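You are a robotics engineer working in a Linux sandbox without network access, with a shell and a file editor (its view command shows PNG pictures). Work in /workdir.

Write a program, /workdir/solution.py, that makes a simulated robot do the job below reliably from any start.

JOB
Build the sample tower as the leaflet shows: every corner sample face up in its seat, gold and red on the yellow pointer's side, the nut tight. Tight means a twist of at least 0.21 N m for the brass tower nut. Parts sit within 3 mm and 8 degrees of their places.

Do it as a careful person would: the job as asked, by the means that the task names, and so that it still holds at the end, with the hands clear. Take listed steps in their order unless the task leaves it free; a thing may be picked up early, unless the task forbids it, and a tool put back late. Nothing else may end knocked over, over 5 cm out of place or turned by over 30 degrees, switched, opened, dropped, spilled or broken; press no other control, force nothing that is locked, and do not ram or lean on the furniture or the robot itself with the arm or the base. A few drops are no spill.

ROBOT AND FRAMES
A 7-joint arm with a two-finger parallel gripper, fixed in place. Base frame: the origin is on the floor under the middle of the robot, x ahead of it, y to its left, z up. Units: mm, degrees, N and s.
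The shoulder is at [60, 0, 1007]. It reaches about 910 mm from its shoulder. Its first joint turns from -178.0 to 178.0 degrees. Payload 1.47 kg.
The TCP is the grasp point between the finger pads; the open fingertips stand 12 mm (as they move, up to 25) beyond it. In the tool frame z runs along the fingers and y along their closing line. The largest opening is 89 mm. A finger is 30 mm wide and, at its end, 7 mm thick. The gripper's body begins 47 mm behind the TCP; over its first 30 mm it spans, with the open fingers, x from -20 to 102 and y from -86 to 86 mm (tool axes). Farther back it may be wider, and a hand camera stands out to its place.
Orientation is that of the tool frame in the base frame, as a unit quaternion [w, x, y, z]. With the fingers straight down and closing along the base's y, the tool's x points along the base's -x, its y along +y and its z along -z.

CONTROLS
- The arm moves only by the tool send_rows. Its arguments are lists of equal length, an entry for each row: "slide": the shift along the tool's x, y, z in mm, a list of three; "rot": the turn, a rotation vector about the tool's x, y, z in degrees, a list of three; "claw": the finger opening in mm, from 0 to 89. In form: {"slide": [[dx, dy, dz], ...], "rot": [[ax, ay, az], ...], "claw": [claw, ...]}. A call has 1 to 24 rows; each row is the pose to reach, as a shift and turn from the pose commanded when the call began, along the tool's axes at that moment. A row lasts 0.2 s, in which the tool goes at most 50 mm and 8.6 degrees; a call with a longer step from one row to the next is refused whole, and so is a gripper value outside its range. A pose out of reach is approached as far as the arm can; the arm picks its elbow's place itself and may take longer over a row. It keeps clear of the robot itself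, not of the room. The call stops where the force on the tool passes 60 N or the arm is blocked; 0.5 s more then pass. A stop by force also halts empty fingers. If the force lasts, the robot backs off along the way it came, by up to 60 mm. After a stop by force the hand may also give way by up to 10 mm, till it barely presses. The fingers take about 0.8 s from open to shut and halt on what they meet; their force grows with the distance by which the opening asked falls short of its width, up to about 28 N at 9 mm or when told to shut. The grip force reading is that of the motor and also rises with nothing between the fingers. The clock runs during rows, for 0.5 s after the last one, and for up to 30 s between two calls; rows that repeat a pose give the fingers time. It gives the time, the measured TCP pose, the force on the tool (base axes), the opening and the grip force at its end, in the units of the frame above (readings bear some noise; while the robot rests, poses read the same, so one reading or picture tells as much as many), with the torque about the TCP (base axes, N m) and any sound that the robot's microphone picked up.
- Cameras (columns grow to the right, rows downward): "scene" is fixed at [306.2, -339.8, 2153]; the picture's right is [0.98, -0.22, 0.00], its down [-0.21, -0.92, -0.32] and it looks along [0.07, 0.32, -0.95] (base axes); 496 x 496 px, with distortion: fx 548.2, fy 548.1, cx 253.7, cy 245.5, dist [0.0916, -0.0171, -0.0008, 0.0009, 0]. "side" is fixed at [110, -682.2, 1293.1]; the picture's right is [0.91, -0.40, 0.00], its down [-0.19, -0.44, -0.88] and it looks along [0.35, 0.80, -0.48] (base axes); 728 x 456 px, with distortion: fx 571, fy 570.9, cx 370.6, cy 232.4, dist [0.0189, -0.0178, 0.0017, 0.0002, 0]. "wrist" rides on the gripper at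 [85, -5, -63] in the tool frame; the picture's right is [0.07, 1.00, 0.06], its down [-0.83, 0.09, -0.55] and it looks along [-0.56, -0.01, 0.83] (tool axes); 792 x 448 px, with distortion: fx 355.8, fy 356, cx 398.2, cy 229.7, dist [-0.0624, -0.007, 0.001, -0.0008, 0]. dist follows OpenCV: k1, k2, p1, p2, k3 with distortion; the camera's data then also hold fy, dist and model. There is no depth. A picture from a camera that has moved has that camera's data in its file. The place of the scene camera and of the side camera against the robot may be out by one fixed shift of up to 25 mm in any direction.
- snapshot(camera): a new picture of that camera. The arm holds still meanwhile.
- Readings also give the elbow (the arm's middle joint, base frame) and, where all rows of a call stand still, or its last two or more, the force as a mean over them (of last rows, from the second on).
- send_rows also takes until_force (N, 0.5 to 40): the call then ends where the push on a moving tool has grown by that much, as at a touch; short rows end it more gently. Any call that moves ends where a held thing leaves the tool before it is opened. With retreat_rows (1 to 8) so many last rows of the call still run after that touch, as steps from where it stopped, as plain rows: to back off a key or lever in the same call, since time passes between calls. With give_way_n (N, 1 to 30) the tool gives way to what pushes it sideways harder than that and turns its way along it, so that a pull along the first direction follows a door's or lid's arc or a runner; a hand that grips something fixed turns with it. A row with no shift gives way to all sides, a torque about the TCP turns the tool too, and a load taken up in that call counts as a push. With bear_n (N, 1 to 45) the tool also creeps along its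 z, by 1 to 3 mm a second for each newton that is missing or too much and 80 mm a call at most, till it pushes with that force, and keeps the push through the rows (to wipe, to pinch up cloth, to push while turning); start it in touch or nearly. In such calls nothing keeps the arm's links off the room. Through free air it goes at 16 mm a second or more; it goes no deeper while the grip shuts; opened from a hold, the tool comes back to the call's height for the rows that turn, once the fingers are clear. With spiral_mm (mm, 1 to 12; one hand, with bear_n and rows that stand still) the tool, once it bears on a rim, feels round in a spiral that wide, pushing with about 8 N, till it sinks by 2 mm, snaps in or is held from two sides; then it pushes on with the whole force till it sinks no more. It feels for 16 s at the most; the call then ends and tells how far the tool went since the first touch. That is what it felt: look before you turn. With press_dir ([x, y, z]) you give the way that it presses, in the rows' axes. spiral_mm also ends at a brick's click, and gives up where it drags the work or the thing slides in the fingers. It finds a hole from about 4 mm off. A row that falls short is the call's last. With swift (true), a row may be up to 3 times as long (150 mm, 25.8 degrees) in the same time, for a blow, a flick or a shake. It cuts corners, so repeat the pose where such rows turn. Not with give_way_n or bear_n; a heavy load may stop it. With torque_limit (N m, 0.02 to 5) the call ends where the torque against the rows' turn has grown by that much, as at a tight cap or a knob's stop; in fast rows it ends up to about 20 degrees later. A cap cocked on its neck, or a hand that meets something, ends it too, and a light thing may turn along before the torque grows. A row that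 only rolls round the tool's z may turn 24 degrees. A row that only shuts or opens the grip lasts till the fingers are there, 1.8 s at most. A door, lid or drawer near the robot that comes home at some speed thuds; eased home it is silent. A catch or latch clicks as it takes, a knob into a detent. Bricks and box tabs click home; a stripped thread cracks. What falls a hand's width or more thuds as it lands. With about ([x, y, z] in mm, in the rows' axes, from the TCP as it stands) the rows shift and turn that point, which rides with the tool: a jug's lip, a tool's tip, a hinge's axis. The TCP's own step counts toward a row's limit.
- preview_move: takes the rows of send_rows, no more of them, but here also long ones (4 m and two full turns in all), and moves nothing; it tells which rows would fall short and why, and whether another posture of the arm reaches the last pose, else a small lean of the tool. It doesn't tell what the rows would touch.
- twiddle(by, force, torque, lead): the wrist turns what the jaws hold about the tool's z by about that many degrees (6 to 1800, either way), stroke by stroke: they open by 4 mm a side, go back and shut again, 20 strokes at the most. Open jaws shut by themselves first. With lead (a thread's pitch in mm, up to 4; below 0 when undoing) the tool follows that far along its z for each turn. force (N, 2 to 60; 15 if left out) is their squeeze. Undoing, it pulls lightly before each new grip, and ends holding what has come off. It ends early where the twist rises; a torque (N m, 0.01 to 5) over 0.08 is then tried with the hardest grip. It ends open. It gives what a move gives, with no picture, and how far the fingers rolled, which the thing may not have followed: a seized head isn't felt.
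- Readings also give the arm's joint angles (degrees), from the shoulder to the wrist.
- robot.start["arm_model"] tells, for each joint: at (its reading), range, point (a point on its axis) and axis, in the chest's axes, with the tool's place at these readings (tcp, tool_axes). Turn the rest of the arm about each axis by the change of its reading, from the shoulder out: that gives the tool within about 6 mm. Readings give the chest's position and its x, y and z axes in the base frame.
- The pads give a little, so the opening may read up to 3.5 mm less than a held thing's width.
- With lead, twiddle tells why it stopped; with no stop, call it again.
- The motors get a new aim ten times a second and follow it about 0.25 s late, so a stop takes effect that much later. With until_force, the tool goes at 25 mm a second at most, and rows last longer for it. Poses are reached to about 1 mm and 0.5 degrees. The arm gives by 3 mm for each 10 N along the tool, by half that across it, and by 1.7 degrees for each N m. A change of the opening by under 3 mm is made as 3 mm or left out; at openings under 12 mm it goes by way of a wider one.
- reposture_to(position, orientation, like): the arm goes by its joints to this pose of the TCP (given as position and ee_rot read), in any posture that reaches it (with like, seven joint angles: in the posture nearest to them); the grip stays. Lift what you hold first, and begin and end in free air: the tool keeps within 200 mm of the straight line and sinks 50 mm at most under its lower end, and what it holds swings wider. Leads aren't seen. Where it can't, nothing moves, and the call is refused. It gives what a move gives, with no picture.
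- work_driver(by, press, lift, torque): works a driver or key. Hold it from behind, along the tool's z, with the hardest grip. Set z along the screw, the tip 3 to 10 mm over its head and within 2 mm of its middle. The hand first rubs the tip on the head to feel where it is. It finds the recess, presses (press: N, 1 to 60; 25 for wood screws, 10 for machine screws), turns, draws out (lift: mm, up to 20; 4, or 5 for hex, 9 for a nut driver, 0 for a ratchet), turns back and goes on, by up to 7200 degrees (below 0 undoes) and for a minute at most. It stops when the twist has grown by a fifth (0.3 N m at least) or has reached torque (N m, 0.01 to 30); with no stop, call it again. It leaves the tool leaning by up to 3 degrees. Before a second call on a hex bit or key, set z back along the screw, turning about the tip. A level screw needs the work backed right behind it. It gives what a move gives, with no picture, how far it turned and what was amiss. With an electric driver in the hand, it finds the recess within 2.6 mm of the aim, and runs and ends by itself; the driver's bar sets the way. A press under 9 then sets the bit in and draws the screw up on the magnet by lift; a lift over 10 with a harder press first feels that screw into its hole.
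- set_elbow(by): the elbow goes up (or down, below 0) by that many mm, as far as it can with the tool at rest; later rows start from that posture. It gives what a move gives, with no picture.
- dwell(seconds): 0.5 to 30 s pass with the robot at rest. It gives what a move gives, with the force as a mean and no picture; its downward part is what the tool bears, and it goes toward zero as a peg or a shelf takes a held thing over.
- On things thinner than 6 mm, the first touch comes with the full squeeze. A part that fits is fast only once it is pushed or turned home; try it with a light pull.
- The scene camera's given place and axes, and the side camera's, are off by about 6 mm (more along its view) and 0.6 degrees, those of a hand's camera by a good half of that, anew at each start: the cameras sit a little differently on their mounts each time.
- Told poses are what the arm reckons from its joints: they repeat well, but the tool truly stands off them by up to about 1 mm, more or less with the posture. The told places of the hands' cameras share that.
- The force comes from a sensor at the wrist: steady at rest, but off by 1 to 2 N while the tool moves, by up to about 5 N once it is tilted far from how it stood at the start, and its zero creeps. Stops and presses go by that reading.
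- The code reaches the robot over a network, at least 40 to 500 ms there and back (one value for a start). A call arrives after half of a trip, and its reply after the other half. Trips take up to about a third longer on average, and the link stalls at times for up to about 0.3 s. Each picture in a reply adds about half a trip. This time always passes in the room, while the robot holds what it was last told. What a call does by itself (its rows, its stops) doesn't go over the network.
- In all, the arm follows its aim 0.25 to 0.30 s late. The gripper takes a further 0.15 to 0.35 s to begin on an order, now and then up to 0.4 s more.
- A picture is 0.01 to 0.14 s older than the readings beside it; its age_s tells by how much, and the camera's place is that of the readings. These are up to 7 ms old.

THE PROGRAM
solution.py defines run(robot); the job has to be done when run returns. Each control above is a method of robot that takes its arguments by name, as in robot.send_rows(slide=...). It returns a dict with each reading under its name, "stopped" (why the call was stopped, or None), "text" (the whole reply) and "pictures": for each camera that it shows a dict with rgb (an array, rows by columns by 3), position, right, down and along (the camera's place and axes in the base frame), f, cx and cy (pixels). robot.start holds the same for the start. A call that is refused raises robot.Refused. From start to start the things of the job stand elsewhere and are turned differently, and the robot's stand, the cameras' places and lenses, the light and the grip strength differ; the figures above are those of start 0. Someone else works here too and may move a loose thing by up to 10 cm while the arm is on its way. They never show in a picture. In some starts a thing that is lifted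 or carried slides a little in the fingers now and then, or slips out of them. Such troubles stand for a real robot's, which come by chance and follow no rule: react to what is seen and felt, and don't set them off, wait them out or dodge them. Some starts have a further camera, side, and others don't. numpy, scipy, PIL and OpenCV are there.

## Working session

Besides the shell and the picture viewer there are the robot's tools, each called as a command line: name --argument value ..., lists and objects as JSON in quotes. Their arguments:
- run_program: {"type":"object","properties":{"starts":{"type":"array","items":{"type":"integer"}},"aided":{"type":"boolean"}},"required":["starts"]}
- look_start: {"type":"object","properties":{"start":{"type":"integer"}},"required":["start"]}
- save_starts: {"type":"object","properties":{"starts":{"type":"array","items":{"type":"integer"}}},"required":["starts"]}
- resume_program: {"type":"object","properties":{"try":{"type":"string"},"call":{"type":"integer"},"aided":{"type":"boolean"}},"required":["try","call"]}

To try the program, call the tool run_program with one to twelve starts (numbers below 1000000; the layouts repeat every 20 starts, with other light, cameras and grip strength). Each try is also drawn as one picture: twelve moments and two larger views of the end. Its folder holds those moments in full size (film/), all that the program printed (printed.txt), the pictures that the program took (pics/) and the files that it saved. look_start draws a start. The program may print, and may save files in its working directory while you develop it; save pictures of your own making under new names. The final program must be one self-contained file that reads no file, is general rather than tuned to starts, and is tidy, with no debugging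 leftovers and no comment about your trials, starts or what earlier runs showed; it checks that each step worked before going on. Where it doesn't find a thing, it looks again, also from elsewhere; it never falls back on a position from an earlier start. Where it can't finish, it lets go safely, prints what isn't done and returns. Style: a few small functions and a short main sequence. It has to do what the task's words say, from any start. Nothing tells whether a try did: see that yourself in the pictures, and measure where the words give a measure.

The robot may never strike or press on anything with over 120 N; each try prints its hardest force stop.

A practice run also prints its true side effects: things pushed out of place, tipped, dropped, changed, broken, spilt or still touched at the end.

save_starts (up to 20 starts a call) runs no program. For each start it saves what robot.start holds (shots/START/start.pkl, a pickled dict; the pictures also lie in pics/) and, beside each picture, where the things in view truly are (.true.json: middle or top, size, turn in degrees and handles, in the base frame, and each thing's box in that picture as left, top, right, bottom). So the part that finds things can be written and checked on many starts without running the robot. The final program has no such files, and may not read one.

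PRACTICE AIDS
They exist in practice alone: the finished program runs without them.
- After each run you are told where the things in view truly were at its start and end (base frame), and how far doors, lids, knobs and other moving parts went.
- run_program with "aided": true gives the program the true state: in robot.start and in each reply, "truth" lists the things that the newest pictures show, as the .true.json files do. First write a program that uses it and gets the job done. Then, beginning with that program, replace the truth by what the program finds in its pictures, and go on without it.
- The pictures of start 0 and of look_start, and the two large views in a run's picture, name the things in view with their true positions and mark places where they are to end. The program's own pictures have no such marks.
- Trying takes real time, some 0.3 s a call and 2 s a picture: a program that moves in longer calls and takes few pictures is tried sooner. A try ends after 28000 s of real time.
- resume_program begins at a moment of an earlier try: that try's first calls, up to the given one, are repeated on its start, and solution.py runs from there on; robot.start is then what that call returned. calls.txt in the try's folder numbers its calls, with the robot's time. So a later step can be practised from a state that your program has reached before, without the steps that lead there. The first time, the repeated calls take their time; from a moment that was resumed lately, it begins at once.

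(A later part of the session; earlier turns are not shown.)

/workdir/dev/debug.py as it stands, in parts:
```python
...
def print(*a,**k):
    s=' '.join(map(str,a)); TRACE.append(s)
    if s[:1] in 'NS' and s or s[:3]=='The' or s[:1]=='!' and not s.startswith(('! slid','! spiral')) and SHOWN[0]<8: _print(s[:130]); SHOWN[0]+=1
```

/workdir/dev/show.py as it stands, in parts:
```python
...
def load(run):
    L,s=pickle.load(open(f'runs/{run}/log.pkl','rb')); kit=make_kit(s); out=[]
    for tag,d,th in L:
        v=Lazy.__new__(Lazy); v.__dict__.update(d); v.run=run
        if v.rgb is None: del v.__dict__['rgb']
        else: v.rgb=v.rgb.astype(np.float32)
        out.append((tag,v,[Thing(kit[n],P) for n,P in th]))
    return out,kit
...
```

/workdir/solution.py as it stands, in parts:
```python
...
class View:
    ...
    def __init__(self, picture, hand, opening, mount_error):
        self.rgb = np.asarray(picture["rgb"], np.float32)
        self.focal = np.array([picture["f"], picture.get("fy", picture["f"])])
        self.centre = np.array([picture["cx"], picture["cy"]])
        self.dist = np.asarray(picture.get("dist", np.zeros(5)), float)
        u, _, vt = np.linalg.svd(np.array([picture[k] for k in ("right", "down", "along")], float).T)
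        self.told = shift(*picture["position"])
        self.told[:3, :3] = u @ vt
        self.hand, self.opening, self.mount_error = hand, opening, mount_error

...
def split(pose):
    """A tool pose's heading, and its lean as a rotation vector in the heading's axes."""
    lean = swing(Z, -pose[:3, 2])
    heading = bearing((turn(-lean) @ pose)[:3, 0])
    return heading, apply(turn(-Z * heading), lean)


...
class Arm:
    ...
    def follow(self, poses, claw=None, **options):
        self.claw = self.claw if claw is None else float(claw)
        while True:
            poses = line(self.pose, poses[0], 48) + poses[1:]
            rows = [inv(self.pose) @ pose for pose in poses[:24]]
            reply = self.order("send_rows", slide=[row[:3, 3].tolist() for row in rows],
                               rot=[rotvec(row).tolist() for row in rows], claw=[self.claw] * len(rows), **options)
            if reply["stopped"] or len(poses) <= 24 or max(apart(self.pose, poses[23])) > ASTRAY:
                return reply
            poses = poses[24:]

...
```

View /workdir/v/ends0.png

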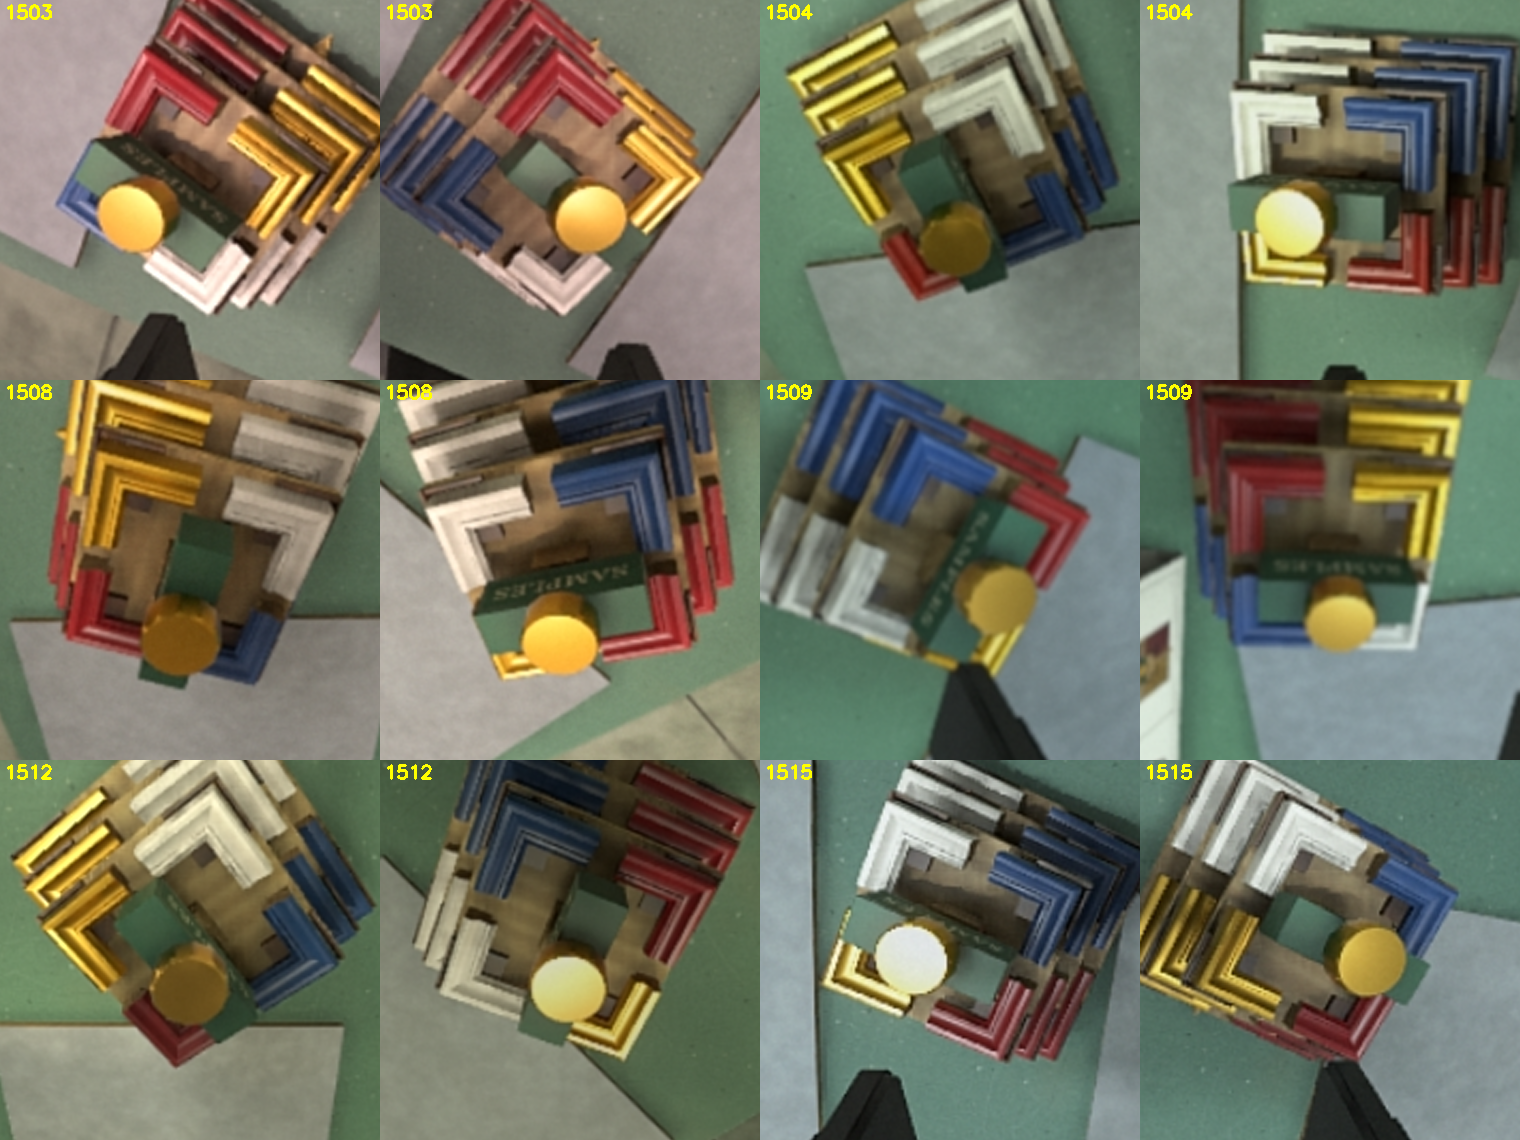

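View /workdir/v/ends1.png

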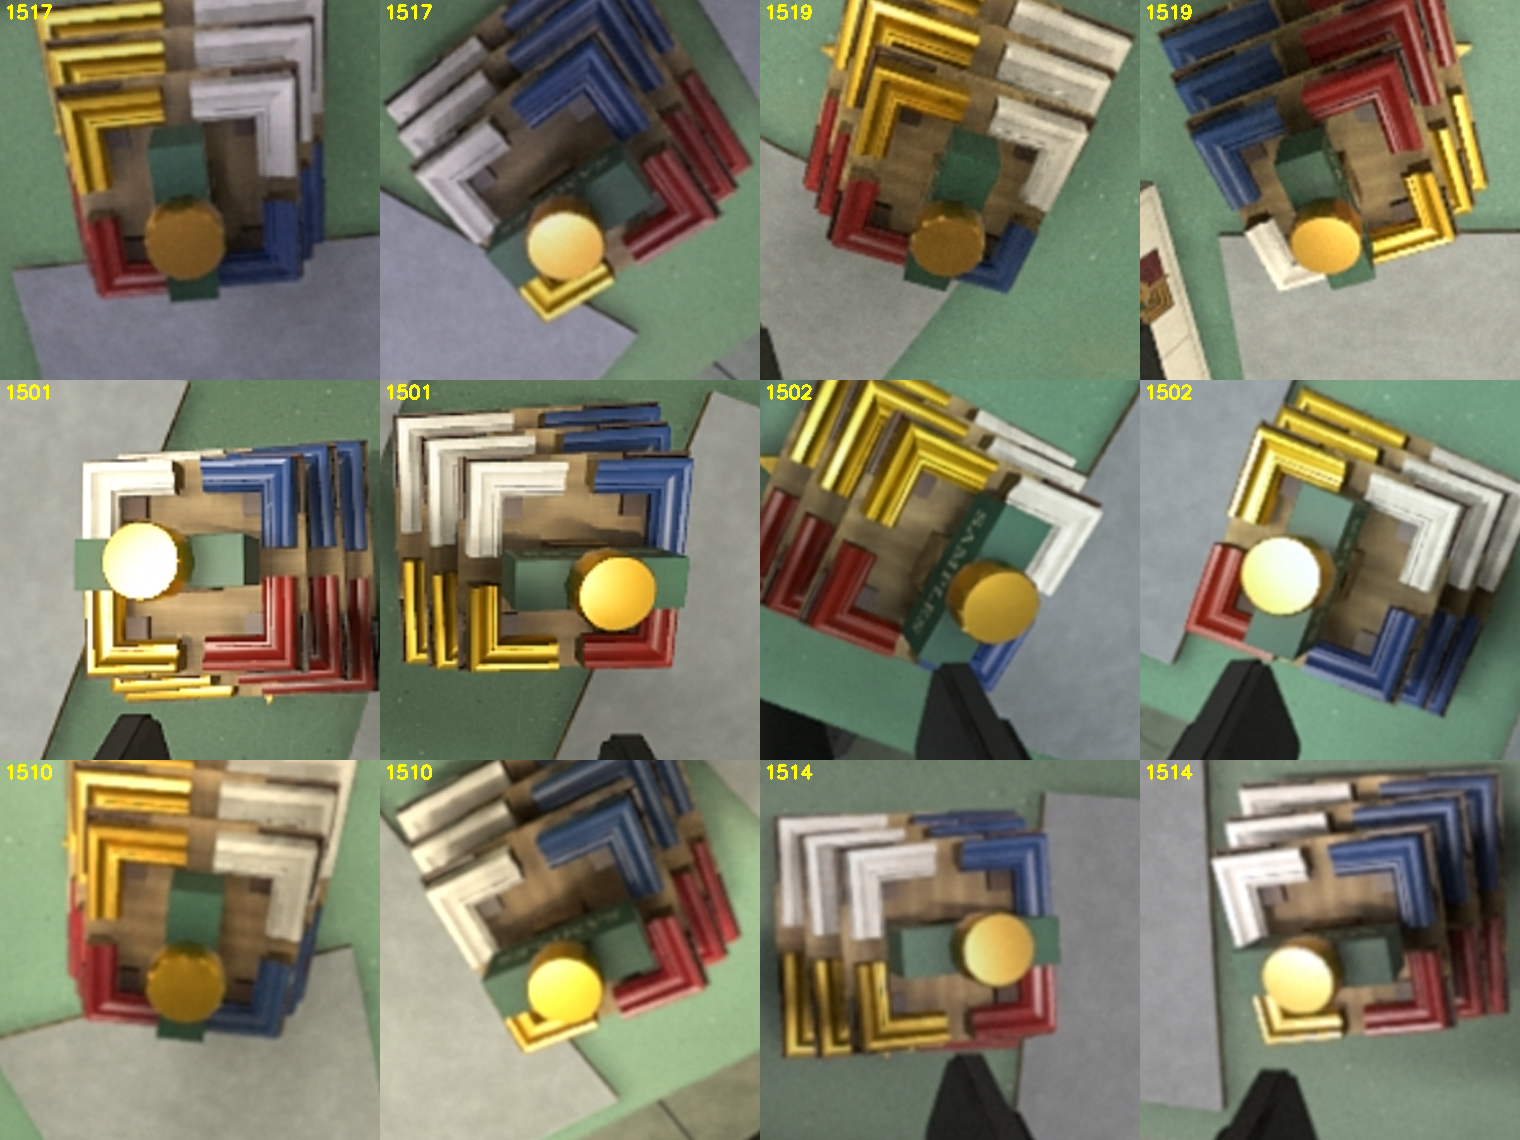

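```bash
cd /workdir && cmp solution.py /tmp/solution_065.py && echo "solution.py = tested final build"; python3 - <<'E'
import glob,json,cv2,numpy as np
L=[l.split() for l in open('runs/065_start1515/calls.txt') if l[0].isdigit()]
t=[float(l[1]) for l in L]
for i in range(3,len(L)-3):
    d=np.diff(t[i-3:i+3])
    if 950<t[i]<1750 and all(l[3]=='send_rows' for l in L[i-2:i+3]) and 4.8<d[2]<6.5 and d[1]<2.6 and d[3]<2.2: print('slide-like call',L[i][0],t[i],d.round(1))
tiles=[]
for f in sorted(glob.glob('runs/065_start1515/pics/*_wrist.json'),key=lambda f:int(f.split('/')[-1].split('_')[0])):
    n=int(f.split('/')[-1].split('_')[0])
    if not 440<n<900: continue
    c=json.load(open(f)); im=cv2.imread(f[:-4]+'png')
    gx,gy=np.meshgrid(np.linspace(440,780,250),np.linspace(470,130,250)); d=np.dstack([gx,gy,0*gx+838])-c['position']
    x,y,z=(d@c[k] for k in ('right','down','along')); x,y=x/z,y/z; r=x*x+y*y; k=1+c['dist'][0]*r+c['dist'][1]*r*r
    u,v=c['cx']+c['f']*x*k,c['cy']+c['f']*y*k
    if ((u>0)&(u<im.shape[1])&(v>0)&(v<im.shape[0])&(z>0)).mean()<.8: continue
    w=cv2.remap(im,u.astype('f4'),v.astype('f4'),cv2.INTER_LINEAR); cv2.drawMarker(w,(int((591-440)/340*250),int((470-267)/340*250)),(255,0,255),0,14,2)
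    cv2.putText(w,str(n),(4,18),0,.6,(0,255,255),2); tiles.append(w)
T=[tiles[i] for i in np.linspace(0,len(tiles)-1,18).astype(int)]
cv2.imwrite('v/t1515.png',np.vstack([np.hstack(T[6*i:6*i+6]) for i in range(3)]))
E
```

```text
solution.py = tested final build
```

View /workdir/v/t1515.png

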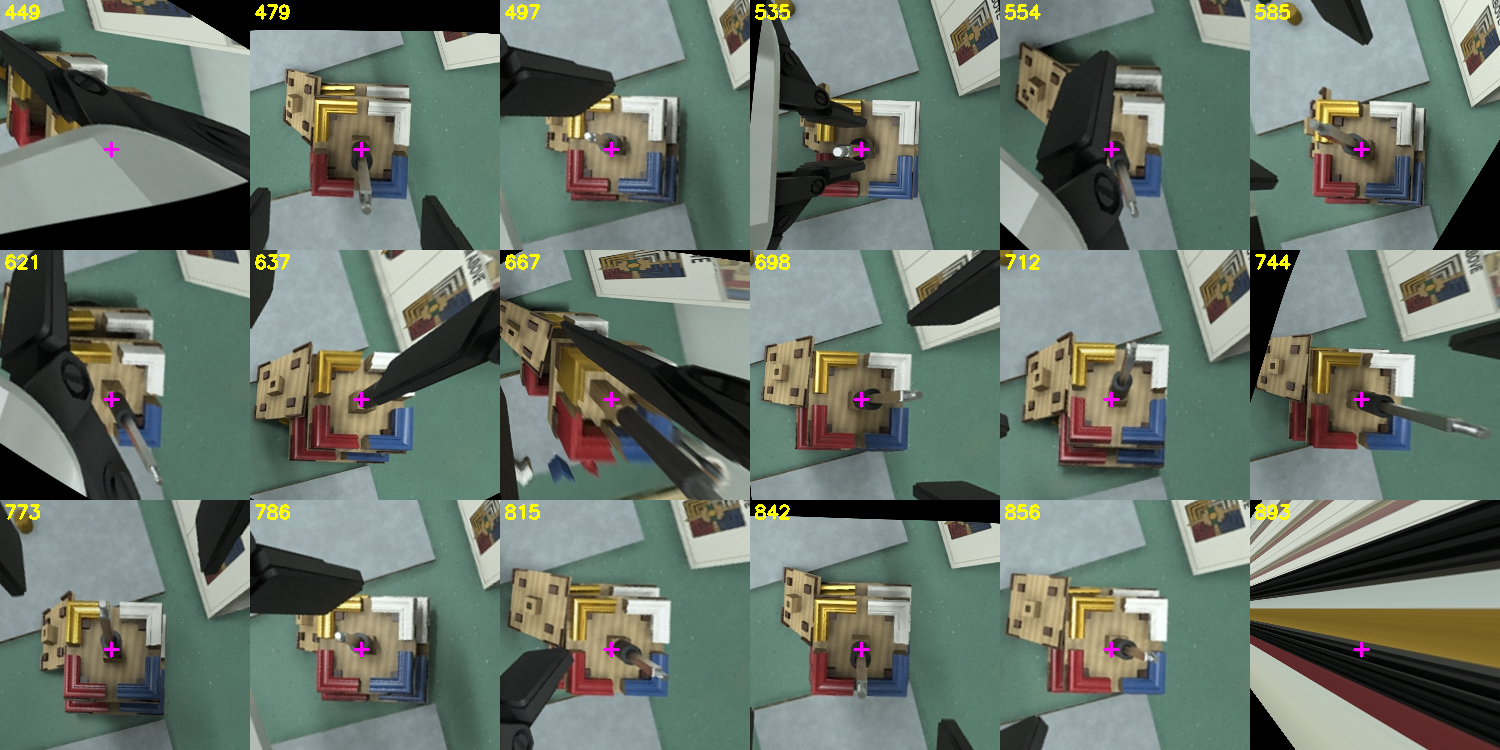

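```bash
cd /workdir && python3 - <<'E'
import glob,json,cv2,numpy as np
L=[l.split() for l in open('runs/065_start1515/calls.txt') if l[0].isdigit()]
snaps=[i for i,l in enumerate(L) if l[3]=='snapshot']
F=sorted(glob.glob('runs/065_start1515/pics/*_wrist.json'),key=lambda f:int(f.split('/')[-1].split('_')[0]))
print(len(F),len(snaps),F[0],F[-1]); F=F[-len(snaps):]
tiles=[]; idx=[]
for f,i in zip(F,snaps[-len(F):]):
    n=int(f.split('/')[-1].split('_')[0])
    if n<854 or len(tiles)>=16: continue
    c=json.load(open(f)); im=cv2.imread(f[:-4]+'png'); d=np.array([591,267,845])-c['position']
    x,y,z=(d@c[k] for k in ('right','down','along')); x,y=x/z,y/z; r=x*x+y*y; k=1+c['dist'][0]*r+c['dist'][1]*r*r
    if z>0 and r<9: cv2.drawMarker(im,(int(c['cx']+c['f']*x*k),int(c['cy']+c['f']*y*k)),(255,0,255),0,24,3)
    w=cv2.resize(im,(380,220),interpolation=cv2.INTER_AREA); cv2.putText(w,f'{n} call {L[i][0]}',(4,18),0,.6,(0,255,255),2); tiles.append(w); idx.append(i)
cv2.imwrite('v/t1515.png',np.vstack([np.hstack(tiles[4*i:4*i+4]) for i in range(4)]))
print(' '.join(f"{L[i][0]}:{L[i][3][:4]}{float(L[i][1])-float(L[i-1][1]):.1f}" for i in range(idx[0],idx[-1])))
E
```

```text
308 307 runs/065_start1515/pics/000_wrist.json runs/065_start1515/pics/1121_wrist.json
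795:snap0.1 796:send2.3 797:snap0.2 798:send2.4 799:snap0.1 800:send2.3 801:snap0.1 802:send2.4 803:snap0.2 804:send2.2 805:snap0.2 806:send2.1 807:snap0.1 808:send14.9 809:send2.1 810:snap0.1 811:send4.3 812:send4.0 813:snap0.1 814:send6.5 815:send1.5 816:send1.8 817:send1.3 818:send5.2 819:send2.7 820:send1.1 821:send1.8 822:snap0.1 823:send2.7 824:snap0.1 825:send3.9 826:send1.4 827:snap0.1 828:send2.8 829:send2.6 830:snap0.1 831:send5.8 832:send2.3 833:snap0.1 834:send2.7 835:send1.2 836:send1.1 837:send0.8 838:send3.4 839:send2.4 840:snap0.1 841:send1.7 842:send3.5
```

View /workdir/v/t1515.png

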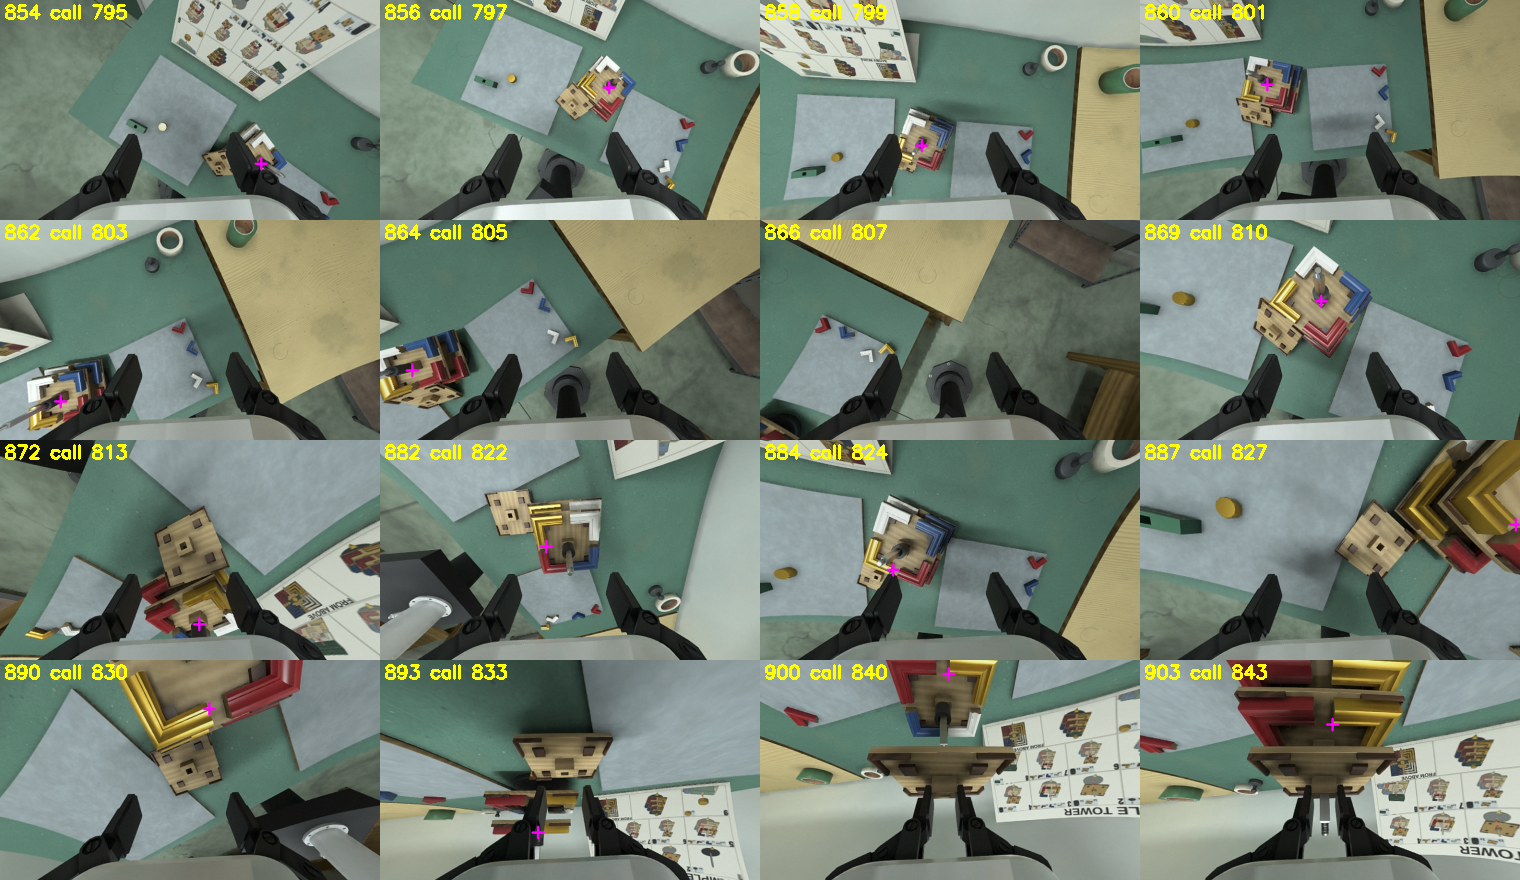

